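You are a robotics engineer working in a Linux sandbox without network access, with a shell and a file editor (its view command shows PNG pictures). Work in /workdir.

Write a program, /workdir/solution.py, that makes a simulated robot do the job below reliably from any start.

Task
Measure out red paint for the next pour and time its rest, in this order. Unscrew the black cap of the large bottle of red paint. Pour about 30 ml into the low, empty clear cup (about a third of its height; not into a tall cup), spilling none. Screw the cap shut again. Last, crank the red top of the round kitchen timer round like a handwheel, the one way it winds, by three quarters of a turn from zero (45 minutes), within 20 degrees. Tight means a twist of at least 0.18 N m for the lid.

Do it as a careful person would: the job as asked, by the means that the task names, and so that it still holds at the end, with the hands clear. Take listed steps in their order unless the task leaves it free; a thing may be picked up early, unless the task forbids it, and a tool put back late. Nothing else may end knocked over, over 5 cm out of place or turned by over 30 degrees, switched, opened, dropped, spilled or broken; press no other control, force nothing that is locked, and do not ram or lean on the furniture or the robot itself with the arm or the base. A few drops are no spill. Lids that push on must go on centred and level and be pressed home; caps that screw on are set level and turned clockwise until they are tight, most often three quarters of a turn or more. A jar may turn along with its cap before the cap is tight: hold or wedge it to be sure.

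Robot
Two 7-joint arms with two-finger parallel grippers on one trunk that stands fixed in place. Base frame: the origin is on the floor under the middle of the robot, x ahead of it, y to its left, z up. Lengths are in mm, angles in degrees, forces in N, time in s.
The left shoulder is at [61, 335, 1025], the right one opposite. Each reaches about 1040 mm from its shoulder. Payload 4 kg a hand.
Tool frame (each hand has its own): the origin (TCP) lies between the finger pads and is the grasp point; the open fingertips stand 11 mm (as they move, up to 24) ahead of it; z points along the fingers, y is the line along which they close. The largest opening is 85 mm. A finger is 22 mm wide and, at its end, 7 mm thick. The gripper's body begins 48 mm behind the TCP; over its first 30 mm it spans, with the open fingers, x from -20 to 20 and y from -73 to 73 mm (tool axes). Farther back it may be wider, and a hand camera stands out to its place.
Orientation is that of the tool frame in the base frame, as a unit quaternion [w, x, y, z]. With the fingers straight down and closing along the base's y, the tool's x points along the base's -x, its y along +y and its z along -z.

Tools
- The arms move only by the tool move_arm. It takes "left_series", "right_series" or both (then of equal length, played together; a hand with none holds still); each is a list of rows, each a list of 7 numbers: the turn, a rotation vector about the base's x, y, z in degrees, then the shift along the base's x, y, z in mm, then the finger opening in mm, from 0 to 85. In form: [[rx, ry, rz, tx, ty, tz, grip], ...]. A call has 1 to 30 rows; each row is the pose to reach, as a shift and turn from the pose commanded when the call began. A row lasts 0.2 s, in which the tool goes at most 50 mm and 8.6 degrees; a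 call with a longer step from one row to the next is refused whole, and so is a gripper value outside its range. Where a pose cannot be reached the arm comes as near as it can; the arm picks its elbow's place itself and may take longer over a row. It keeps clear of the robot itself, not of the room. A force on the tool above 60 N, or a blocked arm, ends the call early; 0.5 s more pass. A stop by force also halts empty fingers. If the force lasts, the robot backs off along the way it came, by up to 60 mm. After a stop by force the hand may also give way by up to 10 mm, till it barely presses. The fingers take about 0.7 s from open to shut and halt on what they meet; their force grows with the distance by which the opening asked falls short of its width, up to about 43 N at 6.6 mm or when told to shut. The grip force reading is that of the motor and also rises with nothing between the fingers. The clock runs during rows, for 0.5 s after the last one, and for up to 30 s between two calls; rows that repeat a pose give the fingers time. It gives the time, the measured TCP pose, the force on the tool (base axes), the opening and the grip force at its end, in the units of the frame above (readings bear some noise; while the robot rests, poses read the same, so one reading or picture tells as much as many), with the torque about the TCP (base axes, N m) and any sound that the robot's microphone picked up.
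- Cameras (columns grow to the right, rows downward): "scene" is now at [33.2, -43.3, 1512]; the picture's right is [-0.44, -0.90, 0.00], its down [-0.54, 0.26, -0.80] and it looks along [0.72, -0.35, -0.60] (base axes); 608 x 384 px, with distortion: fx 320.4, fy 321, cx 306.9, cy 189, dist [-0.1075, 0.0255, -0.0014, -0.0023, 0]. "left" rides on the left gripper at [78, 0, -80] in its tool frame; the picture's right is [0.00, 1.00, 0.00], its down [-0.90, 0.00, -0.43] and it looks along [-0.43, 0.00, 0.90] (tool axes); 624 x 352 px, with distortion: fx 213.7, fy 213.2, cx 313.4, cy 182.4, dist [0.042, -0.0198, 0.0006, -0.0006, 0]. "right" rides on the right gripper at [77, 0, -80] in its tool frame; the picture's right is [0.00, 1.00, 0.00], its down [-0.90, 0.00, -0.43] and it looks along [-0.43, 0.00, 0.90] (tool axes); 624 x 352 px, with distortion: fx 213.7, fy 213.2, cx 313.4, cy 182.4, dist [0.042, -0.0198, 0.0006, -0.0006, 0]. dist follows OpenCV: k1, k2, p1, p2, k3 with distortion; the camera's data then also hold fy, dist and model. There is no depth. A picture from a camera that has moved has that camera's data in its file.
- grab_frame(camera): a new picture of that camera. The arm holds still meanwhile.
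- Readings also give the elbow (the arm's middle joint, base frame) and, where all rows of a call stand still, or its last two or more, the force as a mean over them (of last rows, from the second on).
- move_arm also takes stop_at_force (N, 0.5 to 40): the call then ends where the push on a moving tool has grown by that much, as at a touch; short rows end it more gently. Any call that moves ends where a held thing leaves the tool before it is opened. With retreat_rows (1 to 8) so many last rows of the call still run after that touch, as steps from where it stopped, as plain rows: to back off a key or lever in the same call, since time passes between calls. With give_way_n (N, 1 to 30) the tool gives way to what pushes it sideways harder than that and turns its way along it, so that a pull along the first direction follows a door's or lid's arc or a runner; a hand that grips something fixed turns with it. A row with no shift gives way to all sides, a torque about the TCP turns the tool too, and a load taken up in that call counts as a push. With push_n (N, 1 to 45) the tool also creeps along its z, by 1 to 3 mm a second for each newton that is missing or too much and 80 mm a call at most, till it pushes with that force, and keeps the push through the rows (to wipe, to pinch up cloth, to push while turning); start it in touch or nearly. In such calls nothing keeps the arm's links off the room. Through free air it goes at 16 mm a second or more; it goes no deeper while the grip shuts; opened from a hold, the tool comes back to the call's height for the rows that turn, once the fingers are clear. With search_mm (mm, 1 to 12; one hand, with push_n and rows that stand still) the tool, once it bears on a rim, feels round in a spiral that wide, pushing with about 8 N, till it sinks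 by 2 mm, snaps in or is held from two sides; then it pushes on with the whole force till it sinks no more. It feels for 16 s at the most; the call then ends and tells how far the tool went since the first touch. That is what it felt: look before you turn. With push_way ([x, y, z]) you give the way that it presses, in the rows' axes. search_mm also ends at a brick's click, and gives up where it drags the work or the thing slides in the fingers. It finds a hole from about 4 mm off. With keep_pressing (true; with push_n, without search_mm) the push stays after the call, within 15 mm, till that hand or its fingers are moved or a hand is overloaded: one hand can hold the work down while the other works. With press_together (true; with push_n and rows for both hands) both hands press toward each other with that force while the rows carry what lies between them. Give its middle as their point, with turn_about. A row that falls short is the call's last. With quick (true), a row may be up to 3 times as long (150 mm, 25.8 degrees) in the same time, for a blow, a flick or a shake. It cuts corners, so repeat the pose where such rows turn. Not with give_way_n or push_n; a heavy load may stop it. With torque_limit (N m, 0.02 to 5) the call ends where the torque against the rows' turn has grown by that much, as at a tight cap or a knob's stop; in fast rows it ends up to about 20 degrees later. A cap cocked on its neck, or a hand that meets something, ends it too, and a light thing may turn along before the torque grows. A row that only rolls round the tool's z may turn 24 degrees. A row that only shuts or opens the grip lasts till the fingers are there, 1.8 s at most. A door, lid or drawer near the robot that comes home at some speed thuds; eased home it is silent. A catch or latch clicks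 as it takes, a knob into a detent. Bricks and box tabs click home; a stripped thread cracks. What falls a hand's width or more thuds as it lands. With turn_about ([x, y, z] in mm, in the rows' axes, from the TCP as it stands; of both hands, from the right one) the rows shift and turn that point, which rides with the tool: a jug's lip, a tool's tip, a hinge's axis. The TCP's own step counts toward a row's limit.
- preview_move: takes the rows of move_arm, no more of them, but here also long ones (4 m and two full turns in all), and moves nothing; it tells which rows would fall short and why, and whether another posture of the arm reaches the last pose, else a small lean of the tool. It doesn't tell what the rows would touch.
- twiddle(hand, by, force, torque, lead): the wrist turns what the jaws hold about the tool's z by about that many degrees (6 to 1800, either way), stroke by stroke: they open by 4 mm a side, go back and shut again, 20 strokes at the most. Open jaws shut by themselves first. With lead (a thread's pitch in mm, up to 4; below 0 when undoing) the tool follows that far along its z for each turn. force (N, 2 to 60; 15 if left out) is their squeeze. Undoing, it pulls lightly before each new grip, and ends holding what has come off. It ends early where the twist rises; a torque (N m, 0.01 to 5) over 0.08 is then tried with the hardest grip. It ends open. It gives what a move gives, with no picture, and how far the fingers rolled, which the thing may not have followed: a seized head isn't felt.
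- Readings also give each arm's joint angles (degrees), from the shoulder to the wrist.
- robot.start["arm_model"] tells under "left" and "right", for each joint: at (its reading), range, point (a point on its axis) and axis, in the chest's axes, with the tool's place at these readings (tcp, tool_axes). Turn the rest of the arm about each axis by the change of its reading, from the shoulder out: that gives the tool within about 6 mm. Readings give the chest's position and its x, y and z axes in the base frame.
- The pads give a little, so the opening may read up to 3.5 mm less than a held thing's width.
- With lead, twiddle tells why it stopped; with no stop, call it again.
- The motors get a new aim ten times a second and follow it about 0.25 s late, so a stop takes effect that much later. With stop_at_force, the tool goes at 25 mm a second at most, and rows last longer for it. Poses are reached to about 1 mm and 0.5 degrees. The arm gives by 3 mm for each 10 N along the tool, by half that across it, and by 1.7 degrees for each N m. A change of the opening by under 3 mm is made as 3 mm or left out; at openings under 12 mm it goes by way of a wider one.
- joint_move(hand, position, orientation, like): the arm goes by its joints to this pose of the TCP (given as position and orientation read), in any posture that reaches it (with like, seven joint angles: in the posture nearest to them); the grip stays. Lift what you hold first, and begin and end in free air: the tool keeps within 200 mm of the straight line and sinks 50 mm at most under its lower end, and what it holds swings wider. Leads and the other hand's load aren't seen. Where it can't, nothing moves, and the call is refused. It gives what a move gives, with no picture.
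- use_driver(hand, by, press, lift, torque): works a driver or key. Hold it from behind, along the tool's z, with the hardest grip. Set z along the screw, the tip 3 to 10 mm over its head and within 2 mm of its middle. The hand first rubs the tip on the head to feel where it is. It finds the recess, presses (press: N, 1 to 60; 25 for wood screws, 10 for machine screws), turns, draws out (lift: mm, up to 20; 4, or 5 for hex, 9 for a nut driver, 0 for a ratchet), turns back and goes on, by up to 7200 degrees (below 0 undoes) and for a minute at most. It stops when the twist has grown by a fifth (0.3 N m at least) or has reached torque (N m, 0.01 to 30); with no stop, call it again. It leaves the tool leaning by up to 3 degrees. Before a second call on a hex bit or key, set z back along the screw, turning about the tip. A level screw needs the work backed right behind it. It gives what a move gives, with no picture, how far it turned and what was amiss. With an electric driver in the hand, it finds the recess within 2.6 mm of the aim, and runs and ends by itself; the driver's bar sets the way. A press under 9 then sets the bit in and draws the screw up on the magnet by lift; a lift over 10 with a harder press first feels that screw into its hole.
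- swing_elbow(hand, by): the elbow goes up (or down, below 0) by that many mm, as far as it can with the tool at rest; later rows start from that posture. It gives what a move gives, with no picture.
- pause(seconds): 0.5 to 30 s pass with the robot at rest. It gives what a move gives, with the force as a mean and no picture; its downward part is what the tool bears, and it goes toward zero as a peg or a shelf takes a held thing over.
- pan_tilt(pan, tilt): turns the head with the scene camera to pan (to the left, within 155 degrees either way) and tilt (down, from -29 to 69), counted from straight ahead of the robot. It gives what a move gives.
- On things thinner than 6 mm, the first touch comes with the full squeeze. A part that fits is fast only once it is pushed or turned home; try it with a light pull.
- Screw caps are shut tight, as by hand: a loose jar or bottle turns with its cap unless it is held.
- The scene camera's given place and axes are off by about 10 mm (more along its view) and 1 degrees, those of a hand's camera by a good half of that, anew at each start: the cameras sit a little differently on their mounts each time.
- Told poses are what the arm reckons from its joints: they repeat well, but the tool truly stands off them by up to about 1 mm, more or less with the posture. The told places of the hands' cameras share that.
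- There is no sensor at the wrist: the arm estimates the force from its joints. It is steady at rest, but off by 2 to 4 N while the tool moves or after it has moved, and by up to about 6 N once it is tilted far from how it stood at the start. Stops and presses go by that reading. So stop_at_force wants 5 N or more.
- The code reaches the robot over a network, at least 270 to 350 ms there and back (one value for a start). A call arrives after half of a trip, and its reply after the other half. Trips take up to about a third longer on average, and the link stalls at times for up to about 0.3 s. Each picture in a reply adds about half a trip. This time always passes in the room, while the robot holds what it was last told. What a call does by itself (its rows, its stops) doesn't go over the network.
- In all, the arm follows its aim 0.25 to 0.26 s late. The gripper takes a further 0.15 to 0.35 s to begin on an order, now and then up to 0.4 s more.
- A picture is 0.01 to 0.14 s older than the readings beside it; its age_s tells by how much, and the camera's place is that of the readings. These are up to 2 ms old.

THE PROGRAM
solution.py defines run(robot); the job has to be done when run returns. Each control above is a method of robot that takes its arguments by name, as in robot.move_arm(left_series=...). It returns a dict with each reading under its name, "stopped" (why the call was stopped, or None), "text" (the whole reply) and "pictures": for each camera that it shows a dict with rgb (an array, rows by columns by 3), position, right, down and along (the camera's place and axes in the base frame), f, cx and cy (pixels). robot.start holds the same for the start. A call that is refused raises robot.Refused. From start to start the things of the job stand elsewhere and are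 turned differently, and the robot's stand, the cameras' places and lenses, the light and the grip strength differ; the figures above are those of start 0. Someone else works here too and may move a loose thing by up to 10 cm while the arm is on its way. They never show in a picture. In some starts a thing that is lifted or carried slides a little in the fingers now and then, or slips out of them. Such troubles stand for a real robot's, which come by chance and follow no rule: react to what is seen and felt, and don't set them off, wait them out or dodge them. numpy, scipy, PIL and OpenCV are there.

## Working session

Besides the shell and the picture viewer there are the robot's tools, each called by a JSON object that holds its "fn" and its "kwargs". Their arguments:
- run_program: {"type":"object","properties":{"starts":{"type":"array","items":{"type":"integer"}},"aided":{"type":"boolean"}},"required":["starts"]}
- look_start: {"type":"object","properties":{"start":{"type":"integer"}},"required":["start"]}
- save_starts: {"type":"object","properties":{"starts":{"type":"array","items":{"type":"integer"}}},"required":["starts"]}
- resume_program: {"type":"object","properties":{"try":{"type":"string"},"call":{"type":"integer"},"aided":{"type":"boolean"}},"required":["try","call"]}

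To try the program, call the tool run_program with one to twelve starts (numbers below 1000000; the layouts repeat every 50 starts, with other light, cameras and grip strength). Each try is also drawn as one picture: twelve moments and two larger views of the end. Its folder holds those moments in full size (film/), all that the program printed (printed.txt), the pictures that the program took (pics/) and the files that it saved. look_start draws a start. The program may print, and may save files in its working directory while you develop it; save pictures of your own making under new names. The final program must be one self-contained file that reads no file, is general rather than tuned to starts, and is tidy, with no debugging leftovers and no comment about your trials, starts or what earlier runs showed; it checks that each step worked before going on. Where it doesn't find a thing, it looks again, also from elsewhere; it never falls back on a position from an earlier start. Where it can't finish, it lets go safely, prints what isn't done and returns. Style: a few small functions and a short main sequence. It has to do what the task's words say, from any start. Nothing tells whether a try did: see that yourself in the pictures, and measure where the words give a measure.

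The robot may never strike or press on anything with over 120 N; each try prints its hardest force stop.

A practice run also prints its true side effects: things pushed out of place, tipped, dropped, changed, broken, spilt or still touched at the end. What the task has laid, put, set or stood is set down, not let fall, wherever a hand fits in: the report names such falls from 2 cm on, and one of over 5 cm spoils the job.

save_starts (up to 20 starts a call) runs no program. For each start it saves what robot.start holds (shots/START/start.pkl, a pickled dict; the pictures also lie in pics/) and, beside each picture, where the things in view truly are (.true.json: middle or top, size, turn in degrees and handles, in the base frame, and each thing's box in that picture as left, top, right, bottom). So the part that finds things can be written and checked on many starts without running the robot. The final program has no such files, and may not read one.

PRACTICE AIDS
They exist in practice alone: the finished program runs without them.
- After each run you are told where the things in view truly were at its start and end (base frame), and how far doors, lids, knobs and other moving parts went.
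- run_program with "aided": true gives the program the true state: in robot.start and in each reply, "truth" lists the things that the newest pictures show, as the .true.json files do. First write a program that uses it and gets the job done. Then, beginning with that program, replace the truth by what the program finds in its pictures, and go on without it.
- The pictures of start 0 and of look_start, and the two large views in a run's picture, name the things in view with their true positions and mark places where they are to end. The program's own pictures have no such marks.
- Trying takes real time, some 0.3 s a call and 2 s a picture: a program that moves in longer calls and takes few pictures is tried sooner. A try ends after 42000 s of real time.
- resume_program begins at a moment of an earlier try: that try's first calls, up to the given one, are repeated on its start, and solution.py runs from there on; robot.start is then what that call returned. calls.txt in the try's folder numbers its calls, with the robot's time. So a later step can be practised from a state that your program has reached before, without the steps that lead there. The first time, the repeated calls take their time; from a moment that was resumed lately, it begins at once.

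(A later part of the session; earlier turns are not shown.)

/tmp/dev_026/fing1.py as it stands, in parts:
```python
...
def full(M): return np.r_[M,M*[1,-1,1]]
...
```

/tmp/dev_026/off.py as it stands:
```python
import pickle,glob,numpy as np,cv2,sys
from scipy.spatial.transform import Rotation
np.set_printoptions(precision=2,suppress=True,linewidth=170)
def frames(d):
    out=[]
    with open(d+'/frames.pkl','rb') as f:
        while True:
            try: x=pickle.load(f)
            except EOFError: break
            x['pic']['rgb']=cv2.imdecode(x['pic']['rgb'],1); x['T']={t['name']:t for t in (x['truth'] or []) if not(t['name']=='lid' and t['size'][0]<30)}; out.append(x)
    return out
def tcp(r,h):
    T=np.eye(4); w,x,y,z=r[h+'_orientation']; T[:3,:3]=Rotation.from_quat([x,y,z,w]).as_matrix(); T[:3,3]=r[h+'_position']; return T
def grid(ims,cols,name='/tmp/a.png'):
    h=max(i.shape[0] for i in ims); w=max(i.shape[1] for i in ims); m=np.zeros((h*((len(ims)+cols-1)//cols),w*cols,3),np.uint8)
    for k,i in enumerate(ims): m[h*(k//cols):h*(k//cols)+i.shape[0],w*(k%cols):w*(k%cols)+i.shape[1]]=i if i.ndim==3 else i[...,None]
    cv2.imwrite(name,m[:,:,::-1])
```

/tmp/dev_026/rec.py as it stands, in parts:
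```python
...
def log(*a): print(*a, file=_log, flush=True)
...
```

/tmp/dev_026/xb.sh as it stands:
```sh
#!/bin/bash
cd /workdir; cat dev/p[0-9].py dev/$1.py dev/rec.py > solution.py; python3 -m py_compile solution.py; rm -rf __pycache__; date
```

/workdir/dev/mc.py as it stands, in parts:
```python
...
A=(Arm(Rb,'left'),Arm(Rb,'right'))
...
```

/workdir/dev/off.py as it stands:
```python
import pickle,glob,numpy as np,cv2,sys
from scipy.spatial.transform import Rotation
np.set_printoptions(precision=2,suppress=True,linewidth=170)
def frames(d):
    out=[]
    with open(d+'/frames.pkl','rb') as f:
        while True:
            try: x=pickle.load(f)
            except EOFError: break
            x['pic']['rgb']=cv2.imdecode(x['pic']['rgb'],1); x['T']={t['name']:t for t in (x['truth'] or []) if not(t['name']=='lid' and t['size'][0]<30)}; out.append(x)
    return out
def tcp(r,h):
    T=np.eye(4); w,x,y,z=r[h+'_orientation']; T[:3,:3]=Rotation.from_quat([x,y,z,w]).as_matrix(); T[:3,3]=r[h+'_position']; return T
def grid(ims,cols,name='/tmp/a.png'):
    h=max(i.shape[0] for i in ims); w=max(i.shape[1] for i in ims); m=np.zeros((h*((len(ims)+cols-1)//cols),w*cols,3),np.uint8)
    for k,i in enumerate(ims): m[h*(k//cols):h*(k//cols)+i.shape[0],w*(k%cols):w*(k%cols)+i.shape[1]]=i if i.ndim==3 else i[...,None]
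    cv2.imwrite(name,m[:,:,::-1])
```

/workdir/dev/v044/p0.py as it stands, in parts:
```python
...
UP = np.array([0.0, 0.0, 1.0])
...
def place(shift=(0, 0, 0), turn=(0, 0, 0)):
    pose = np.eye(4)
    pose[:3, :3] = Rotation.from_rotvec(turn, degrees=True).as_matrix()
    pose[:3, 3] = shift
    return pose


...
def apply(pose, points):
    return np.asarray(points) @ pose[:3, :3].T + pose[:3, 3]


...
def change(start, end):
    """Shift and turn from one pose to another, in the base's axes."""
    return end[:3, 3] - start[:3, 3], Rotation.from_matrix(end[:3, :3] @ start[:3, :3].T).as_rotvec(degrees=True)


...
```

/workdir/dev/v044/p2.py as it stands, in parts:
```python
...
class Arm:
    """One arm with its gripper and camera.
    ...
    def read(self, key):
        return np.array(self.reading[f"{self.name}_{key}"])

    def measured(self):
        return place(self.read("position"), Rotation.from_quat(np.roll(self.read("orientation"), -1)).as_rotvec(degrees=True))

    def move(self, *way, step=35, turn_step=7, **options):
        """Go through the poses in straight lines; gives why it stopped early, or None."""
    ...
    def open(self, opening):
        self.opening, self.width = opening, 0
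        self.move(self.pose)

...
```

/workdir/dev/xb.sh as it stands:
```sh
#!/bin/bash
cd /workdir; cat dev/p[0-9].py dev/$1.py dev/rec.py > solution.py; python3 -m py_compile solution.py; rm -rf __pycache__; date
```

```bash
cd /workdir/dev && cat mc.py; cat > fk.py <<'E'
import pickle,numpy as np,re,glob
from scipy.spatial.transform import Rotation as R
M=pickle.load(open('/workdir/shots/0/start.pkl','rb'))['arm_model']
def fk(name,J):
    m=M[name]; P=np.array(m['point']+[m['tcp']],float); A=np.array(m['axis'],float)
    for i in range(7):
        r=R.from_rotvec(A[i]*(J[i]-m['at'][i]),degrees=True)
        P[i+1:]=P[i]+r.apply(P[i+1:]-P[i]); A[i+1:]=r.apply(A[i+1:]) if i<6 else A[i+1:]
    return P+[0,0,1025]
def rows(pat):
    for f in sorted(glob.glob(pat)):
        for l in open(f):
            m=re.match(r'#(\d+) t=\S+ (\S*) (\w+) (left|right) p=(\[.*?\]) F=(\[.*?\]).*? J=(\[.*?\])(.*)',l)
            if m: yield f.split('/')[-2],int(m[1]),m[2],m[4],eval(m[5]),eval(m[7]),m[8]
E
cat > post.py <<'E'
from fk import *
import cv2
D=[]
for run,n,who,name,p,J,ex in rows('/workdir/runs/0[34]*/log.txt'):
    P=fk(name,J); s=1 if name=='left' else -1
    D.append((run,n,who,name,P*[1,s,1],J,ex))
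pickle.dump(D,open('post.pkl','wb'))
print(len(D))
img=np.full((900,1400,3),255,np.uint8)
for d in sorted(D,key=lambda d:-d[4][3,2]):
    w=d[4][5]; e=d[4][3,2]
    c=cv2.applyColorMap(np.uint8([[np.clip((1400-e)/450*255,0,255)]]),cv2.COLORMAP_JET)[0,0].tolist()
    cv2.circle(img,(int(900-w[1]),int(880-w[0])),4,c,-1)
for x in range(0,900,100): cv2.line(img,(0,880-x),(1400,880-x),(200,200,200)); cv2.putText(img,str(x),(0,880-x),0,.5,(0,0,0))
for y in range(-400,900,100): cv2.line(img,(900-y,0),(900-y,900),(200,200,200)); cv2.putText(img,str(y),(900-y,15),0,.5,(0,0,0))
cv2.imwrite('/tmp/post1.png',img)
seen=set()
for d in sorted(D,key=lambda d:d[4][3,2]):
    if d[0] in seen: continue
    seen.add(d[0]); print(d[0],d[1],d[2],d[3],'elbow',d[4][3].round(),'wrist',d[4][5].round(),d[5],d[6][:60])
    if len(seen)>22: break
print()
for d in D:
    if 'blocked' in d[6]: print(d[0],d[1],d[2],d[3],'elbow',d[4][3].round(),'wrist',d[4][5].round(),d[5],d[6][:160])
E
python3 post.py
```

```text
import sys,time; sys.path.insert(0,'dev')
from off import *
exec(''.join(open(f'dev/p{i}.py').read() for i in range(4)))
from multiprocessing import Pool
class Rb: start=pickle.load(open('shots/0/start.pkl','rb'))
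A=(Arm(Rb,'left'),Arm(Rb,'right'))
L=pickle.load(open('dev/lay.pkl','rb'))
def rm(b,H,s,g):
    H.pose=s; r=plan_route(b,H,g); p=[x[:3,3] for x in r]
    w=between(r[0],r[1],15,4)+between(r[1],r[2],15,4)
    return int(b.room(np.r_[np.linspace(p[0],p[1],50),np.linspace(p[1],p[2],50)]).min()),H.strain(*w)
def make(s):
    e,P=L[s%30]
    if s<30: return e,dict(P)
    rng=np.random.default_rng(s); e2=(rng.uniform(-.12,.12),rng.uniform(590,692))
    T=place((e2[1],0,0),-np.degrees(np.arctan(e2[0]))*UP)@np.linalg.inv(place((e[1],0,0),-np.degrees(np.arctan(e[0]))*UP))
    P={k:apply(T,v)+[0,0,0] for k,v in P.items()}
    dy=-(e2[0]-e[0])*640
    P={k:v+[e2[0]*dy,dy,0] for k,v in P.items()}
    return e2,P
def one(s):
    e,P=make(s)
    b=Bench(); b.edge=e; b.places=dict(P)
    H,K=plan_roles(b,A); gap=lambda poses,balls,but:25-20*b.crowding(poses,balls,but)
    g=plan_grip(b,H,P['bottle'])[1]; G={'grip':gap([g,backed(g,40),backed(g,75)],HAND,'bottle')}; S={'grip':H.strain(g,backed(g,75))}
    w=plan_work(b,H,K)[1]; G['r1'],S['r1']=rm(b,H,g,w); b.places['bottle']=under(w[:3,3]); G['work']=gap([w],HAND,'bottle'); S['turn']=K.strain(aim(under(w[:3,3])+180*UP,0,90))
    c=plan_cap_rest(b,K,w)[1]; b.places['cap']=c; G['cap']=gap([cap_grip(K,c,75)@place(turn=t*UP) for t in (0,-110)],HAND[:-3],'cap'); S['cap']=K.strain(raised(cap_grip(K,c,75),60),at_height(cap_grip(K,c,65),196)); G['depth']=b.depth(c)-110; pt=plan_cap_grip(b,K,c); S['pick']=pt[0]**.25-.15; G['hind']=(1-hindrance(w,c))*40+10
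    p=plan_pour(b,H)[1]; p0=poured(H,p,0); G['r2'],S['r2']=rm(b,H,w,p0); G['pour']=gap([poured(H,p,r) for r in range(0,100,10)],HAND,'bottle')
    wa=plan_watch(b,K,p)[1]; S['watch']=K.strain(wa); G['watch']=gap([wa],HAND[:-3],'bottle')
    b.places=dict(P); a,f,st=plan_strokes(b,A)[1]; way=[on_dial(P['timer'],f-t) for t in np.linspace(0,st,9)]+[before_dial(P['timer'],f),before_dial(P['timer'],f-st)]
    S['dial']=a.strain(*way); G['dial']=gap(way,HAND[:-3],'timer')
    bad={k:round(float(v)) for k,v in G.items() if v<8}|{k+'S':round(float(v),2) for k,v in S.items() if v>1.03}
    if bad: return f"{s} ({s%30}) edge {e[0]:.2f} {e[1]:.0f} {H.name[0]} work {w[:2,3].round()} d{b.depth(w[:3,3]):.0f} cap {c[:2].round()} d{b.depth(c):.0f} {bad}"
if __name__=='__main__':
    for l in Pool(2).imap(one,range(int(sys.argv[1]))):
        if l: print(l,flush=True)
11102
046_start33 167 wind_timer>crank left elbow [ 55. -39. 822.] wrist [350. -56. 929.] [93, 118, 109, 99, -150, 42, 33]  stops so far: 1 / stopped in row 19 (left hand): the arm wa
039_start50 199 wind_timer>check_timer right elbow [ 62. 740. 929.] wrist [372. 696. 956.] [-88, 104, -92, 97, 54, 29, 51]  
044_start111 207 close_bottle>pick_cap>turn_cap_over right elbow [434. 503. 936.] wrist [ 538.  218. 1019.] [-23, 103, -103, 96, -15, -28, 30]  
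039_start61 174 wind_timer>check_timer right elbow [437. 496. 937.] wrist [684. 304. 961.] [-22, 103, -101, 62, 48, 36, 63]  
040_start67 167 wind_timer>check_timer right elbow [368. 613. 980.] wrist [630. 440. 955.] [-41, 97, -86, 74, 41, 16, 56]  
040_start72 171 wind_timer>crank right elbow [410. 562. 987.] wrist [673. 394. 950.] [-32, 96, -84, 64, 41, 17, 55]  
038_start19 169 wind_timer>check_timer right elbow [303. 671. 987.] wrist [583. 532. 956.] [-53, 96, -84, 79, 43, 13, 53]  
039_start66 164 wind_timer>check_timer right elbow [338. 644. 987.] wrist [607. 485. 955.] [-47, 96, -84, 77, 41, 14, 56]  
040_start69 165 wind_timer>check_timer right elbow [297. 676. 987.] wrist [577. 536. 956.] [-54, 96, -84, 80, 44, 13, 53]  
044_start102 171 wind_timer>check_timer right elbow [338. 644. 987.] wrist [601. 476. 956.] [-47, 96, -84, 79, 42, 13, 55]  
039_start63 185 wind_timer>crank right elbow [450. 484. 987.] wrist [688. 281. 949.] [-20, 96, -84, 60, 35, 19, 60]  
044_start113 155 wind_timer>check_timer right elbow [417. 549. 987.] wrist [652. 342. 957.] [-30, 96, -85, 71, 37, 17, 60]  
038_start17 162 wind_timer>check_timer right elbow [369. 613. 987.] wrist [630. 441. 959.] [-41, 96, -85, 74, 39, 15, 58]  
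039_start62 170 wind_timer>check_timer right elbow [338. 644. 995.] wrist [572. 437. 957.] [-47, 95, -82, 88, 50, 9, 46]  
044_start112 165 wind_timer>check_timer right elbow [338. 644. 995.] wrist [572. 437. 957.] [-47, 95, -82, 88, 51, 9, 44]  
038_start52 170 wind_timer>crank right elbow [384. 597. 995.] wrist [650. 434. 951.] [-38, 95, -82, 69, 40, 14, 55]  
038_start54 188 wind_timer>check_timer right elbow [327. 654. 995.] wrist [581. 472. 955.] [-49, 95, -82, 84, 43, 10, 52]  
041_start54 224 wind_timer>check_timer right elbow [327. 654. 995.] wrist [581. 472. 955.] [-49, 95, -82, 84, 45, 10, 51]  
044_start104 174 wind_timer>check_timer right elbow [327. 654. 995.] wrist [581. 472. 955.] [-49, 95, -82, 84, 40, 11, 56]  
040_start71 165 wind_timer>check_timer right elbow [292. 680. 995.] wrist [574. 546. 959.] [-55, 95, -83, 80, 41, 12, 56]  
046_start37 176 wind_timer>check_timer left elbow [ 71. -90. 997.] wrist [ 373. -169.  959.] [90, 93, 85, 75, -39, 15, -55]  
039_start60 171 wind_timer>check_timer left elbow [129. -84. 997.] wrist [ 436. -137.  954.] [82, 93, 84, 72, -33, 16, -60]  
041_start75 170 wind_timer>check_timer left elbow [ 27. -89. 997.] wrist [ 324. -184.  955.] [96, 93, 84, 78, -38, 14, -55]  

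036_start28 82 close_bottle>pick_cap>turn_cap_over right elbow [ 404.  162. 1199.] wrist [ 600.  -76. 1138.] [27, 66, -34, 42, 18, 59, -8]  the right forearm leant on something, up to 8 N / stops so far: 1 / stopped in row 9 (right hand): the arm was blocked (hand on the other arm); the commanded p
036_start28 83 let_go>lay_cap right elbow [ 402.  140. 1179.] wrist [ 609.  -93. 1136.] [30, 69, -32, 34, 17, 69, -8]  the right forearm leant on something, up to 9 N / stops so far: 2 / stopped in row 4 (right hand): the arm was blocked (forearm on the other arm); the commande
036_start28 84 let_go>lay_cap right elbow [ 402.  140. 1179.] wrist [ 609.  -93. 1136.] [30, 69, -32, 34, 17, 70, -8]  the right forearm leant on something, up to 11 N / stops so far: 3 / stopped in row 2 (left hand): the arm was blocked (hand on the other arm); the commanded p
038_start17 165 wind_timer>crank right elbow [ 468.  273. 1110.] wrist [600.  49. 932.] [9, 79, -43, 66, -42, -76, 56]  stops so far: 1 / stopped in row 30 (right hand): the arm was blocked (hand on something outside); the commanded pose is now the measured one
038_start17 174 wind_timer>crank right elbow [ 472.  280. 1096.] wrist [597.  46. 927.] [8, 81, -47, 66, -39, -78, 58]  stops so far: 2 / stopped in row 30 (right hand): the arm was blocked (hand on something outside); the commanded pose is now the measured one
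038_start17 183 wind_timer>crank right elbow [ 476.  294. 1081.] wrist [602.  46. 937.] [6, 83, -54, 65, -34, -81, 62]  stops so far: 3 / stopped in row 30 (right hand): the arm was blocked (hand on something outside); the commanded pose is now the measured one
038_start17 192 wind_timer>crank right elbow [ 479.  309. 1060.] wrist [603.  50. 933.] [4, 86, -60, 65, -29, -83, 66]  stops so far: 4 / stopped in row 30 (right hand): the arm was blocked (hand on something outside); the commanded pose is now the measured one
038_start19 172 wind_timer>crank right elbow [ 470.  344. 1117.] wrist [613. 135. 931.] [-1, 78, -44, 72, -41, -81, 53]  stops so far: 1 / stopped in row 30 (right hand): the arm was blocked (hand on something outside); the commanded pose is now the measured one
038_start19 181 wind_timer>crank right elbow [ 473.  359. 1103.] wrist [613. 133. 936.] [-3, 80, -50, 72, -37, -83, 56]  stops so far: 2 / stopped in row 30 (right hand): the arm was blocked (hand on something outside); the commanded pose is now the measured one
038_start19 190 wind_timer>crank right elbow [ 473.  367. 1096.] wrist [614. 136. 934.] [-4, 81, -52, 72, -35, -84, 58]  stops so far: 3 / stopped in row 30 (right hand): the arm was blocked (hand on something outside); the commanded pose is now the measured one
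038_start19 199 wind_timer>crank right elbow [ 475.  374. 1082.] wrist [613. 137. 929.] [-5, 83, -55, 72, -33, -85, 60]  stops so far: 4 / stopped in row 30 (right hand): the arm was blocked (hand on something outside); the commanded pose is now the measured one
038_start52 171 wind_timer>crank right elbow [ 470.  301. 1117.] wrist [590.  78. 931.] [5, 78, -44, 72, -41, -80, 54]  stops so far: 1 / stopped in row 30 (right hand): the arm was blocked (hand on something outside); the commanded pose is now the measured one
038_start52 180 wind_timer>crank right elbow [ 473.  309. 1103.] wrist [587.  74. 927.] [4, 80, -48, 72, -38, -82, 55]  stops so far: 2 / stopped in row 30 (right hand): the arm was blocked (hand on something outside); the commanded pose is now the measured one
038_start52 189 wind_timer>crank right elbow [ 473.  316. 1103.] wrist [594.  78. 938.] [3, 80, -50, 71, -37, -82, 57]  stops so far: 3 / stopped in row 30 (right hand): the arm was blocked (hand on something outside); the commanded pose is now the measured one
038_start52 198 wind_timer>crank right elbow [ 475.  316. 1096.] wrist [587.  73. 930.] [3, 81, -51, 72, -36, -83, 58]  stops so far: 4 / stopped in row 30 (right hand): the arm was blocked (hand on something outside); the commanded pose is now the measured one
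038_start54 191 wind_timer>crank right elbow [ 470.  309. 1117.] wrist [567.  77. 928.] [4, 78, -46, 77, -39, -85, 52]  stops so far: 1 / stopped in row 30 (right hand): the arm was blocked (hand on something outside); the commanded pose is now the measured one
038_start54 200 wind_timer>crank right elbow [ 472.  316. 1110.] wrist [566.  75. 931.] [3, 79, -49, 77, -37, -86, 54]  stops so far: 2 / stopped in row 30 (right hand): the arm was blocked (hand on something outside); the commanded pose is now the measured one
038_start54 209 wind_timer>crank right elbow [ 474.  323. 1103.] wrist [561.  74. 933.] [2, 80, -52, 78, -35, -87, 54]  stops so far: 3 / stopped in row 30 (right hand): the arm was blocked; the commanded pose is now the measured one
038_start54 218 wind_timer>crank right elbow [ 475.  324. 1096.] wrist [563.  69. 934.] [2, 81, -54, 77, -34, -88, 57]  stops so far: 4 / stopped in row 30 (right hand): the arm was blocked (hand on something outside); the commanded pose is now the measured one
038_start56 261 wind_timer>crank left elbow [ 354.   45. 1123.] wrist [605.  43. 933.] [45, 76, 39, 66, 46, -74, -56]  stops so far: 1 / stopped in row 30 (left hand): the arm was blocked (hand on something outside); the commanded pose is now the measured one
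038_start56 270 wind_timer>crank left elbow [ 356.   44. 1116.] wrist [611.  47. 932.] [45, 77, 41, 65, 45, -75, -56]  stops so far: 2 / stopped in row 30 (left hand): the arm was blocked (hand on something outside); the commanded pose is now the measured one
038_start56 279 wind_timer>crank left elbow [ 347.   33. 1108.] wrist [609.  49. 935.] [47, 78, 46, 66, 42, -77, -58]  stops so far: 3 / stopped in row 30 (left hand): the arm was blocked (hand on something outside); the commanded pose is now the measured one
038_start56 288 wind_timer>crank left elbow [ 347.   33. 1108.] wrist [609.  49. 935.] [47, 78, 46, 66, 42, -77, -59]  stops so far: 4 / stopped in row 30 (left hand): the arm was blocked (hand on something outside); the commanded pose is now the measured one
039_start106 171 wind_timer>crank left elbow [ 356.   44. 1116.] wrist [611.  47. 932.] [45, 77, 41, 65, 45, -76, -56]  stops so far: 1 / stopped in row 30 (left hand): the arm was blocked (hand on something outside); the commanded pose is now the measured one
039_start106 180 wind_timer>crank left elbow [ 347.   33. 1108.] wrist [608.  41. 934.] [47, 78, 45, 65, 43, -77, -58]  stops so far: 2 / stopped in row 30 (left hand): the arm was blocked (hand on something outside); the commanded pose is now the measured one
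039_start106 189 wind_timer>crank left elbow [ 347.   33. 1108.] wrist [607.  46. 931.] [47, 78, 45, 66, 42, -77, -58]  stops so far: 3 / stopped in row 30 (left hand): the arm was blocked (hand on something outside); the commanded pose is now the measured one
039_start106 198 wind_timer>crank left elbow [ 344.   26. 1093.] wrist [608.  50. 925.] [48, 80, 49, 66, 39, -79, -61]  stops so far: 4 / stopped in row 30 (left hand): the arm was blocked (hand on something outside); the commanded pose is now the measured one
039_start60 174 wind_timer>crank left elbow [ 422.  129. 1101.] wrist [680. 179. 928.] [30, 79, 41, 59, 45, -72, -60]  stops so far: 1 / stopped in row 30 (left hand): the arm was blocked; the commanded pose is now the measured one
039_start60 183 wind_timer>crank left elbow [ 416.  116. 1093.] wrist [681. 178. 936.] [32, 80, 47, 59, 41, -74, -62]  stops so far: 2 / stopped in row 30 (left hand): the arm was blocked (hand on something outside); the commanded pose is now the measured one
039_start60 192 wind_timer>crank left elbow [ 413.  110. 1086.] wrist [678. 181. 933.] [33, 81, 50, 60, 40, -76, -63]  stops so far: 3 / stopped in row 30 (left hand): the arm was blocked (hand on something outside); the commanded pose is now the measured one
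039_start60 201 wind_timer>crank left elbow [ 410.  103. 1079.] wrist [678. 180. 933.] [34, 82, 53, 60, 37, -76, -65]  stops so far: 4 / stopped in row 30 (left hand): the arm was blocked (hand on something outside); the commanded pose is now the measured one
039_start60 210 wind_timer>crank left elbow [ 292.  -13. 1100.] wrist [545.  66. 931.] [57, 79, 56, 83, 10, -51, -61]  stops so far: 5 / stopped in row 30 (left hand): the arm was blocked (hand on something outside); the commanded pose is now the measured one
039_start61 177 wind_timer>crank right elbow [ 457.  295. 1159.] wrist [522.  89. 931.] [6, 72, -38, 88, -6, -52, 40]  stops so far: 1 / stopped in row 30 (right hand): the arm was blocked (hand on something outside); the commanded pose is now the measured one
039_start61 186 wind_timer>crank right elbow [ 471.  331. 1117.] wrist [518.  85. 927.] [1, 78, -50, 88, -6, -53, 53]  stops so far: 2 / stopped in row 30 (right hand): the arm was blocked (hand on something outside); the commanded pose is now the measured one
039_start62 191 wind_timer>crank right elbow [ 471.  295. 1110.] wrist [529.  42. 933.] [6, 79, -51, 81, -37, -88, 53]  stops so far: 1 / stopped in row 30 (right hand): the arm was blocked (hand on something outside); the commanded pose is now the measured one
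039_start63 186 wind_timer>crank right elbow [ 451.  195. 1103.] wrist [547. -52. 933.] [20, 80, -44, 63, -41, -75, 58]  stops so far: 1 / stopped in row 30 (right hand): the arm was blocked (hand on something outside); the commanded pose is now the measured one
039_start63 195 wind_timer>crank right elbow [ 459.  208. 1081.] wrist [551. -50. 927.] [18, 83, -50, 62, -37, -77, 61]  stops so far: 2 / stopped in row 30 (right hand): the arm was blocked (hand on something outside); the commanded pose is now the measured one
< truncated lines 99-107 >
... far: 3 / stopped in row 30 (right hand): the arm was blocked (hand on something outside); the commanded pose is now the measured one
039_start66 194 wind_timer>crank right elbow [ 476.  331. 1089.] wrist [603.  92. 929.] [1, 82, -52, 70, -34, -83, 59]  stops so far: 4 / stopped in row 30 (right hand): the arm was blocked (hand on something outside); the commanded pose is now the measured one
040_start67 170 wind_timer>crank right elbow [ 466.  266. 1117.] wrist [599.  46. 935.] [10, 78, -41, 66, -44, -75, 55]  stops so far: 1 / stopped in row 30 (right hand): the arm was blocked (hand on something outside); the commanded pose is now the measured one
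040_start67 179 wind_timer>crank right elbow [ 470.  272. 1103.] wrist [600.  43. 932.] [9, 80, -45, 65, -42, -77, 57]  stops so far: 2 / stopped in row 30 (right hand): the arm was blocked (hand on something outside); the commanded pose is now the measured one
040_start67 188 wind_timer>crank right elbow [ 473.  287. 1096.] wrist [600.  49. 934.] [7, 81, -49, 66, -38, -78, 59]  stops so far: 3 / stopped in row 30 (right hand): the arm was blocked (hand on something outside); the commanded pose is now the measured one
040_start67 197 wind_timer>crank right elbow [ 476.  294. 1081.] wrist [598.  47. 931.] [6, 83, -53, 66, -35, -80, 62]  stops so far: 4 / stopped in row 30 (right hand): the arm was blocked (hand on something outside); the commanded pose is now the measured one
040_start69 168 wind_timer>crank right elbow [ 471.  344. 1117.] wrist [614. 138. 928.] [-1, 78, -43, 72, -41, -80, 53]  stops so far: 1 / stopped in row 30 (right hand): the arm was blocked (hand on something outside); the commanded pose is now the measured one
040_start69 177 wind_timer>crank right elbow [ 473.  359. 1103.] wrist [613. 136. 931.] [-3, 80, -49, 72, -38, -83, 56]  stops so far: 2 / stopped in row 30 (right hand): the arm was blocked; the commanded pose is now the measured one
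040_start69 186 wind_timer>crank right elbow [ 473.  367. 1096.] wrist [614. 136. 934.] [-4, 81, -52, 72, -35, -84, 57]  stops so far: 3 / stopped in row 30 (right hand): the arm was blocked (hand on something outside); the commanded pose is now the measured one
040_start69 195 wind_timer>crank right elbow [ 475.  374. 1082.] wrist [613. 137. 929.] [-5, 83, -55, 72, -33, -85, 60]  stops so far: 4 / stopped in row 30 (right hand): the arm was blocked (hand on something outside); the commanded pose is now the measured one
040_start69 204 wind_timer>crank right elbow [ 389.  588. 1075.] wrist [568. 376. 929.] [-37, 84, -61, 90, 7, -37, 62]  stops so far: 5 / stopped in row 30 (right hand): the arm was blocked (hand on something outside); the commanded pose is now the measured one
040_start71 168 wind_timer>crank right elbow [ 470.  352. 1117.] wrist [611. 139. 933.] [-2, 78, -45, 73, -40, -81, 54]  stops so far: 1 / stopped in row 30 (right hand): the arm was blocked (hand on something outside); the commanded pose is now the measured one
040_start71 177 wind_timer>crank right elbow [ 471.  374. 1103.] wrist [615. 151. 934.] [-5, 80, -50, 73, -37, -84, 56]  stops so far: 2 / stopped in row 30 (right hand): the arm was blocked; the commanded pose is now the measured one
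040_start71 186 wind_timer>crank right elbow [ 474.  374. 1089.] wrist [615. 143. 929.] [-5, 82, -53, 72, -35, -84, 59]  stops so far: 3 / stopped in row 30 (right hand): the arm was blocked; the commanded pose is now the measured one
040_start71 195 wind_timer>crank right elbow [ 473.  382. 1089.] wrist [618. 147. 938.] [-6, 82, -55, 72, -33, -85, 60]  stops so far: 4 / stopped in row 30 (right hand): the arm was blocked (hand on something outside); the commanded pose is now the measured one
040_start72 172 wind_timer>crank right elbow [ 467.  265. 1110.] wrist [591.  42. 926.] [10, 79, -42, 67, -42, -77, 54]  stops so far: 1 / stopped in row 30 (right hand): the arm was blocked (hand on something outside); the commanded pose is now the measured one
040_start72 181 wind_timer>crank right elbow [ 471.  280. 1103.] wrist [593.  44. 934.] [8, 80, -47, 67, -39, -79, 58]  stops so far: 2 / stopped in row 30 (right hand): the arm was blocked (hand on something outside); the commanded pose is now the measured one
040_start72 190 wind_timer>crank right elbow [ 476.  294. 1081.] wrist [593.  46. 929.] [6, 83, -53, 67, -35, -81, 61]  stops so far: 3 / stopped in row 30 (right hand): the arm was blocked (hand on something outside); the commanded pose is now the measured one
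040_start72 199 wind_timer>crank right elbow [ 478.  302. 1067.] wrist [591.  42. 931.] [5, 85, -58, 67, -31, -83, 63]  stops so far: 4 / stopped in row 30 (right hand): the arm was blocked (hand on something outside); the commanded pose is now the measured one
041_start54 227 wind_timer>crank right elbow [ 470.  301. 1117.] wrist [563.  71. 924.] [5, 78, -45, 77, -40, -84, 51]  stops so far: 1 / stopped in row 30 (right hand): the arm was blocked (hand on something outside); the commanded pose is now the measured one
041_start54 236 wind_timer>crank right elbow [ 470.  309. 1117.] wrist [566.  73. 932.] [4, 78, -47, 77, -38, -85, 52]  stops so far: 2 / stopped in row 30 (right hand): the arm was blocked; the commanded pose is now the measured one
041_start54 245 wind_timer>crank right elbow [ 473.  316. 1103.] wrist [564.  72. 926.] [3, 80, -50, 77, -36, -86, 54]  stops so far: 3 / stopped in row 30 (right hand): the arm was blocked (hand on something outside); the commanded pose is now the measured one
041_start54 254 wind_timer>crank right elbow [ 474.  323. 1103.] wrist [566.  75. 935.] [2, 80, -52, 77, -35, -87, 56]  stops so far: 4 / stopped in row 30 (right hand): the arm was blocked (hand on something outside); the commanded pose is now the measured one
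041_start56 241 wind_timer>crank left elbow [ 355.   44. 1116.] wrist [608.  43. 929.] [45, 77, 40, 65, 46, -75, -56]  stops so far: 1 / stopped in row 30 (left hand): the arm was blocked (hand on something outside); the commanded pose is now the measured one
041_start56 250 wind_timer>crank left elbow [ 347.   33. 1108.] wrist [611.  44. 937.] [47, 78, 46, 65, 42, -77, -58]  stops so far: 2 / stopped in row 30 (left hand): the arm was blocked (hand on something outside); the commanded pose is now the measured one
041_start56 259 wind_timer>crank left elbow [ 343.   27. 1101.] wrist [607.  46. 932.] [48, 79, 48, 66, 41, -78, -60]  stops so far: 3 / stopped in row 30 (left hand): the arm was blocked; the commanded pose is now the measured one
041_start56 268 wind_timer>crank left elbow [ 344.   26. 1093.] wrist [610.  46. 927.] [48, 80, 49, 65, 40, -78, -60]  stops so far: 4 / stopped in row 30 (left hand): the arm was blocked (hand on something outside); the commanded pose is now the measured one
041_start64 171 wind_timer>crank left elbow [ 371.   69. 1137.] wrist [569. 197. 927.] [41, 74, 47, 89, 42, -92, -47]  stops so far: 1 / stopped in row 30 (left hand): the arm was blocked (hand on something outside); the commanded pose is now the measured one
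041_start64 180 wind_timer>crank left elbow [ 367.   64. 1136.] wrist [568. 191. 931.] [42, 74, 48, 89, 41, -92, -48]  stops so far: 2 / stopped in row 30 (left hand): the arm was blocked (hand on something outside); the commanded pose is now the measured one
041_start64 189 wind_timer>crank left elbow [ 368.   63. 1129.] wrist [568. 196. 927.] [42, 75, 49, 89, 40, -93, -48]  stops so far: 3 / stopped in row 30 (left hand): the arm was blocked (hand on something outside); the commanded pose is now the measured one
041_start64 198 wind_timer>crank left elbow [ 368.   63. 1129.] wrist [570. 199. 931.] [42, 75, 50, 89, 40, -93, -49]  stops so far: 4 / stopped in row 30 (left hand): the arm was blocked (hand on something outside); the commanded pose is now the measured one
041_start75 173 wind_timer>crank left elbow [ 369.   61. 1123.] wrist [619.  87. 934.] [42, 76, 41, 68, 45, -76, -55]  stops so far: 1 / stopped in row 30 (left hand): the arm was blocked (hand on something outside); the commanded pose is now the measured one
041_start75 182 wind_timer>crank left elbow [ 362.   49. 1108.] wrist [616.  83. 926.] [44, 78, 45, 68, 42, -78, -57]  stops so far: 2 / stopped in row 30 (left hand): the arm was blocked (hand on something outside); the commanded pose is now the measured one
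041_start75 191 wind_timer>crank left elbow [ 362.   49. 1108.] wrist [618.  86. 930.] [44, 78, 46, 68, 42, -79, -58]  stops so far: 3 / stopped in row 30 (left hand): the arm was blocked (hand on something outside); the commanded pose is now the measured one
041_start75 200 wind_timer>crank left elbow [ 358.   43. 1101.] wrist [619.  80. 929.] [45, 79, 48, 67, 40, -79, -59]  stops so far: 4 / stopped in row 30 (left hand): the arm was blocked; the commanded pose is now the measured one
041_start75 209 wind_timer>crank left elbow [ 195.  -60. 1107.] wrist [449. -18. 926.] [72, 78, 55, 90, 2, -49, -56]  stops so far: 5 / stopped in row 30 (left hand): the arm was blocked (hand on something outside); the commanded pose is now the measured one
044_start102 174 wind_timer>crank right elbow [ 470.  301. 1117.] wrist [588.  74. 935.] [5, 78, -45, 72, -41, -80, 54]  stops so far: 1 / stopped in row 30 (right hand): the arm was blocked (hand on something outside); the commanded pose is now the measured one
044_start102 183 wind_timer>crank right elbow [ 473.  316. 1103.] wrist [590.  80. 931.] [3, 80, -49, 72, -37, -83, 56]  stops so far: 2 / stopped in row 30 (right hand): the arm was blocked (hand on something outside); the commanded pose is now the measured one
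044_start102 192 wind_timer>crank right elbow [ 475.  316. 1096.] wrist [587.  73. 930.] [3, 81, -51, 72, -36, -83, 57]  stops so far: 3 / stopped in row 30 (right hand): the arm was blocked; the commanded pose is now the measured one
044_start102 201 wind_timer>crank right elbow [ 476.  323. 1089.] wrist [593.  78. 931.] [2, 82, -53, 71, -34, -84, 59]  stops so far: 4 / stopped in row 30 (right hand): the arm was blocked (hand on something outside); the commanded pose is now the measured one
044_start104 177 wind_timer>crank right elbow [ 470.  309. 1117.] wrist [560.  73. 930.] [4, 78, -47, 78, -39, -85, 53]  stops so far: 1 / stopped in row 30 (right hand): the arm was blocked (hand on something outside); the commanded pose is now the measured one
044_start104 186 wind_timer>crank right elbow [ 472.  316. 1110.] wrist [566.  75. 931.] [3, 79, -49, 77, -38, -85, 54]  stops so far: 2 / stopped in row 30 (right hand): the arm was blocked (hand on something outside); the commanded pose is now the measured one
044_start110 171 wind_timer>crank left elbow [ 422.  129. 1101.] wrist [680. 179. 928.] [30, 79, 41, 59, 45, -72, -59]  stops so far: 1 / stopped in row 30 (left hand): the arm was blocked (hand on something outside); the commanded pose is now the measured one
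044_start110 180 wind_timer>crank left elbow [ 416.  116. 1094.] wrist [680. 175. 933.] [32, 80, 46, 59, 42, -74, -62]  stops so far: 2 / stopped in row 30 (left hand): the arm was blocked (hand on something outside); the commanded pose is now the measured one
044_start110 189 wind_timer>crank left elbow [ 410.  103. 1079.] wrist [677. 177. 929.] [34, 82, 52, 60, 38, -76, -64]  stops so far: 3 / stopped in row 30 (left hand): the arm was blocked (hand on something outside); the commanded pose is now the measured one
044_start110 198 wind_timer>crank left elbow [ 408.   96. 1064.] wrist [679. 175. 925.] [35, 84, 56, 59, 34, -78, -67]  stops so far: 4 / stopped in row 30 (left hand): the arm was blocked (hand on something outside); the commanded pose is now the measured one
044_start110 207 wind_timer>crank left elbow [ 244.  -45. 1078.] wrist [518.  19. 937.] [65, 82, 63, 83, 2, -37, -67]  stops so far: 5 / stopped in row 30 (left hand): the arm was blocked (hand on something outside); the commanded pose is now the measured one
044_start111 293 wind_timer>crank right elbow [ 460.  295. 1152.] wrist [522.  80. 931.] [6, 73, -40, 87, -7, -51, 42]  stops so far: 1 / stopped in row 30 (right hand): the arm was blocked (hand on something outside); the commanded pose is now the measured one
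044_start113 158 wind_timer>crank right elbow [ 451.  195. 1102.] wrist [554. -49. 933.] [20, 80, -43, 62, -42, -75, 57]  stops so far: 1 / stopped in row 30 (right hand): the arm was blocked (hand on something outside); the commanded pose is now the measured one
044_start113 167 wind_timer>crank right elbow [ 458.  209. 1088.] wrist [551. -45. 927.] [18, 82, -48, 63, -38, -77, 60]  stops so far: 2 / stopped in row 30 (right hand): the arm was blocked; the commanded pose is now the measured one
044_start113 176 wind_timer>crank right elbow [ 464.  222. 1074.] wrist [554. -40. 927.] [16, 84, -53, 63, -34, -78, 62]  stops so far: 3 / stopped in row 30 (right hand): the arm was blocked; the commanded pose is now the measured one
044_start113 185 wind_timer>crank right elbow [ 465.  222. 1060.] wrist [551. -50. 929.] [16, 86, -58, 62, -31, -80, 65]  stops so far: 4 / stopped in row 30 (right hand): the arm was blocked (hand on something outside); the commanded pose is now the measured one
044_start113 194 wind_timer>crank right elbow [ 477.  361. 1075.] wrist [550.  89. 935.] [-3, 84, -61, 82, -11, -60, 65]  stops so far: 5 / stopped in row 30 (right hand): the arm was blocked (hand on something outside); the commanded pose is now the measured one
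046_start33 167 wind_timer>crank left elbow [ 55. -39. 822.] wrist [350. -56. 929.] [93, 118, 109, 99, -150, 42, 33]  stops so far: 1 / stopped in row 19 (left hand): the arm was blocked (hand on something outside); the commanded pose is now the measured one
046_start37 179 wind_timer>crank left elbow [ 396.   94. 1116.] wrist [652. 118. 935.] [36, 77, 39, 62, 46, -73, -56]  stops so far: 1 / stopped in row 30 (left hand): the arm was blocked (hand on something outside); the commanded pose is now the measured one
046_start37 188 wind_timer>crank left elbow [ 389.   82. 1108.] wrist [648. 116. 933.] [38, 78, 43, 63, 43, -75, -58]  stops so far: 2 / stopped in row 30 (left hand): the arm was blocked (hand on something outside); the commanded pose is now the measured one
046_start37 197 wind_timer>crank left elbow [ 387.   74. 1093.] wrist [649. 120. 925.] [39, 80, 47, 63, 40, -76, -60]  stops so far: 3 / stopped in row 30 (left hand): the arm was blocked (hand on something outside); the commanded pose is now the measured one
046_start37 206 wind_timer>crank left elbow [ 378.   63. 1093.] wrist [645. 113. 933.] [41, 80, 50, 64, 38, -78, -62]  stops so far: 4 / stopped in row 30 (left hand): the arm was blocked (hand on something outside); the commanded pose is now the measured one
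```

View /tmp/post1.png

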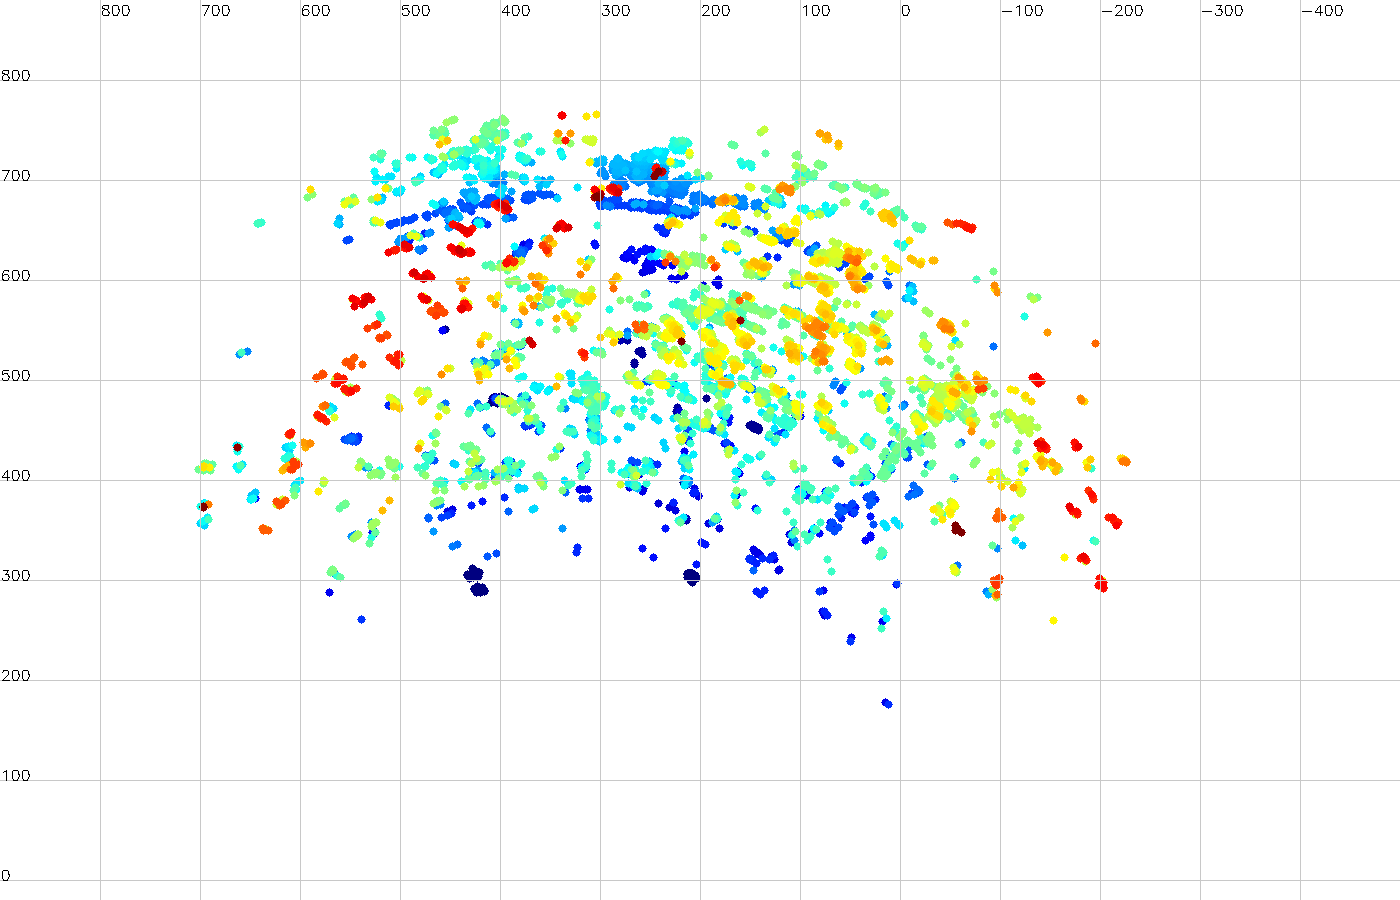

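```bash
cd /workdir/dev && cat lay.py | head -20; for i in 1 2 4 5; do echo "--x$i"; head -12 x$i.py; done; cat > x6.py <<'E'
def run(robot):
    print(robot.start["text"])
    a = Arm(robot, "left"); a.opening = 0
    p = a.pose
    r = robot.swing_elbow(hand="left", by=300); print(r["text"][-300:]); a.reading = r
    print(change(p, a.measured()))
    for i in range(8):
        print(a.move(p @ place(turn=-0.5 * i * UP)), np.round(change(a.pose, a.measured()), 1).tolist(), a.read("joint angles"))
E
./xb.sh x6
```

```text
import sys,json; sys.path.insert(0,'dev')
from off import *
exec(open('dev/p0.py').read()+open('dev/p1.py').read())
N={'bottle':'large paint bottle','cup':'clean paint cup','timer':'dial'}; L=[]
for s in range(30):
    d=pickle.load(open(f'shots/{s}/start.pkl','rb')); T={}
    for c in ['scene','left','right']:
        for t in json.load(open(f'shots/{s}/pics/000_{c}.true.json'))['things']: T[t['name']]=t
    M={h:mount_error(d['pictures'][h],tcp(d,h)) for h in('left','right')}
    e=table_edge([View(d['pictures'][h],M[h][0]) for h in M]); P={k:np.r_[T[n]['centre'][:2],780] for k,n in N.items()}
    L.append((e,P)); print(s,np.array(e),[int(p[0]-e[0]*p[1]-e[1]) for p in P.values()],[round(float(m[1]),2) for m in M.values()],end=' || ' if s%2==0 else '\n')
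pickle.dump(L,open('dev/lay.pkl','wb'))
--x1
CFG = [dict(stroke=40, mid=35), dict(stroke=40, mid=35), dict(stroke=40, mid=-35), dict(stroke=40, mid=-35),
       dict(stroke=70, mid=0, give=6), dict(stroke=40, mid=35, push=44), dict(stroke=40, mid=35, give=6)]
def run(robot):
    bench, arms = Bench(), (Arm(robot, "left"), Arm(robot, "right"))
    for arm in arms:
        arm.move(place(np.array([480, 400 * arm.side, 1080]) - arm.pose[:3, 3]) @ arm.pose)
    arm = arms[1]; arm.park()
    T = {t['name']: t for t in robot.start['truth']}
    def st():
        for t in robot.grab_frame(camera='right')['truth']: T[t['name']] = t
        return np.array([*T['dial']['centre'][:2], T['dial']['now'], T['kitchen timer']['yaw']])
    for c in CFG:
--x2
def run(robot):
    bench, arms = Bench(), (Arm(robot, "left"), Arm(robot, "right"))
    for arm in arms:
        arm.move(place(np.array([480, 400 * arm.side, 1080]) - arm.pose[:3, 3]) @ arm.pose)
    survey(bench, arms, ['timer', 'bottle', 'cup'])
    wind_timer(bench, *arms)
--x4
def run(robot):
    bench, arms = Bench(), (Arm(robot, "left"), Arm(robot, "right"))
    arms[0].open(75)
    let_go(bench, *arms)
    survey(bench, arms, ["bottle", "cup", "timer"])
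    arm = arms[1]
    def truth():
        for cam in ('left', 'right', 'scene'):
            r = robot.grab_frame(camera=cam)
            t = [t for t in r['truth'] if t['name'] == 'lid' and 30 < max(t['size']) < 45]
            if t:
                log('CAP', t[0]); return np.array(t[0]['centre'], float), t[0].get('tilt', 0)
--x5
def run(robot):
    bench, arms = Bench(), (Arm(robot, "left"), Arm(robot, "right"))
    arms[0].open(75)
    let_go(bench, *arms)
    survey(bench, arms, ["bottle", "cup", "timer"])
    arm = arms[1]
    def truth():
        for cam in ('left', 'right', 'scene'):
            r = robot.grab_frame(camera=cam)
            t = [t for t in r['truth'] if t['name'] == 'lid' and 30 < max(t['size']) < 45]
            if t:
                log('CAP', t[0]); return np.array(t[0]['centre'], float), t[0].get('tilt', 0)
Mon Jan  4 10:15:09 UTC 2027
```

{"fn": "resume_program", "kwargs": {"try": "045_start37", "call": 87}}

```text
start 37: the program ran to its end; ended at 213 s after 9 calls; force stops 0; side effects: stock crimson tipped; stock crimson is still touched; picture: runs/047_start37/film.png
truly, at the start (base frame, mm): large paint bottle middle [749.0, 248.0, 854.0], turned 117.0 degrees; clean paint cup middle [928.0, -208.0, 802.0], turned 40.0 degrees; dial middle [746.0, -191.0, 828.0], turned to 0.0 degrees (shut 0.0, open 355.0)
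truly, at the end (base frame, mm): large paint bottle middle [950.0, -131.0, 847.0], turned 152.0 degrees; clean paint cup middle [928.0, -208.0, 802.0], turned 40.0 degrees; dial middle [746.0, -191.0, 828.0], turned to 0.0 degrees (shut 0.0, open 355.0); lid middle [809.0, -460.0, 790.0], turned 77.0 degrees; kitchen timer middle [746.0, -191.0, 797.0], turned -2.0 degrees; silicone spatula middle [1115.0, -305.0, 834.0], turned 64.0 degrees; paint cup middle [1097.0, -341.0, 802.0], turned -91.0 degrees; silicone spatula middle [1184.0, -251.0, 836.0], turned 94.0 degrees; paint cup middle [1186.0, -295.0, 802.0], turned -91.0 degrees; tall mixing cup middle [1159.0, -477.0, 817.0], turned -91.0 degrees; paint cup middle [1293.0, -276.0, 801.0], turned -91.0 degrees; wet painting middle [1294.0, 31.0, 801.0], turned -91.0 degrees; drip pad middle [1358.0, 30.0, 781.0], its own corners [[1084.0, 327.0, 781.0], [1073.0, -255.0, 781.0], [1633.0, -266.0, 781.0], [1644.0, 316.0, 781.0]], 100% lying open
truly, parts that move: dial turns from 0 (shut) to 355 (open) degrees: 0 at the start, 0 to 0 on the way, 0 at the end
time: 199.8
left_position: [953.8, -131.7, 869.8]
left_orientation: [0.38, -0.51, 0.552, -0.539]
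left_ft_force: [-2.2, -0.7, -3.1]
left_torque: [0.1, -0.6, 0.08]
left_finger_gap: 50.0
left_gripper_force: 26.5
left_joint angles: [30.9, 91.4, -19.5, 20.0, -45.7, -28.1, 142.6]
left_elbow: [424.2, 118.9, 1016.1]
right_position: [831.5, -365.9, 901.3]
right_orientation: [-0.243, 0.758, 0.418, 0.437]
right_ft_force: [-2.4, -2.3, 0.4]
right_torque: [0.14, -0.14, -0.19]
right_finger_gap: 85.2
right_gripper_force: 0.1
right_joint angles: [-38.2, 79.5, -61.8, 42.7, 0.7, 57.7, 83.1]
right_elbow: [378.9, -592.1, 1107.0]
left joints allow a turn about the tool's z of: [30.0, -340.0]
chest position: [0.2, 0.0, 1024.9]
chest axes: [[1.0, 0.0, -0.0001], [0.0, 1.0, 0.0], [0.0001, 0.0, 1.0]]
head pan, tilt: [-2.8, 34.0]
1, -0.14, -0.21]
right_finger_gap: 85.2
right_gripper_force: 0.1
right_joint angles: [-38.2, 79.5, -61.8, 42.7, 0.7, 57.7, 83.1]
right_elbow: [378.9, -592.1, 1107.0]
chest position: [0.2, 0.0, 1024.9]
chest axes: [[1.0, 0.0, -0.0001], [0.0, 1.0, 0.0], [0.0001, 0.0, 1.0]]
head pan, tilt: [-2.8, 34.0]
(array([ -1.6,   1.4, -13. ]), array([0.4178454 , 0.65324157, 0.04870661]))
stopped in row 1 (left hand): the arm was blocked; the commanded pose is now the measured one [[0.0, 0.0, 0.0], [0.0, 0.0, 0.0]] [ 33.   91.4  -4.7  20.3 -56.7 -25.7 138.4]
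it fell short [[0.0, 0.0, 0.0], [0.0, 0.0, 0.0]] [ 33.   91.4  -4.8  20.6 -56.9 -25.7 138.7]
stopped in row 1 (left hand): the arm was blocked; the commanded pose is now the measured one [[0.0, 0.0, 0.0], [0.0, 0.0, 0.0]] [ 32.9  91.3  -4.4  20.4 -55.9 -25.7 136.4]
it fell short [[0.0, 0.0, 0.0], [0.0, 0.0, 0.0]] [ 33.   91.3  -4.5  21.  -56.1 -25.7 136.4]
stopped in row 1 (left hand): the arm was blocked; the commanded pose is now the measured one [[0.0, 0.0, 0.0], [0.0, 0.0, 0.0]] [ 33.1  91.8  -5.1  19.6 -57.8 -25.8 138. ]
it fell short [[0.0, 0.0, 0.0], [0.0, 0.0, 0.0]] [ 33.   91.7  -4.9  20.  -57.1 -25.9 136.7]
stopped in row 1 (left hand): the arm was blocked; the commanded pose is now the measured one [[0.0, 0.0, 0.0], [0.0, 0.0, 0.0]] [ 32.9  91.8  -4.4  20.6 -56.  -25.5 134.5]
it fell short [[0.0, 0.0, 0.0], [0.0, 0.0, 0.0]] [ 33.1  91.9  -4.9  20.4 -57.4 -25.9 135.9]
```

{"fn": "save_starts", "kwargs": {"starts": [30,31,32,33,34,35,36,37,38,39]}}

```text
shots/30: start.pkl, pics/000_scene.true.json, pics/000_right.true.json, pics/000_left.true.json
shots/31: start.pkl, pics/000_scene.true.json, pics/000_right.true.json, pics/000_left.true.json
shots/32: start.pkl, pics/000_scene.true.json, pics/000_right.true.json, pics/000_left.true.json
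shots/33: start.pkl, pics/000_scene.true.json, pics/000_right.true.json, pics/000_left.true.json
shots/34: start.pkl, pics/000_scene.true.json, pics/000_right.true.json, pics/000_left.true.json
shots/35: start.pkl, pics/000_scene.true.json, pics/000_right.true.json, pics/000_left.true.json
shots/36: start.pkl, pics/000_scene.true.json, pics/000_right.true.json, pics/000_left.true.json
shots/37: start.pkl, pics/000_scene.true.json, pics/000_right.true.json, pics/000_left.true.json
shots/38: start.pkl, pics/000_scene.true.json, pics/000_right.true.json, pics/000_left.true.json
shots/39: start.pkl, pics/000_scene.true.json, pics/000_right.true.json, pics/000_left.true.json
```

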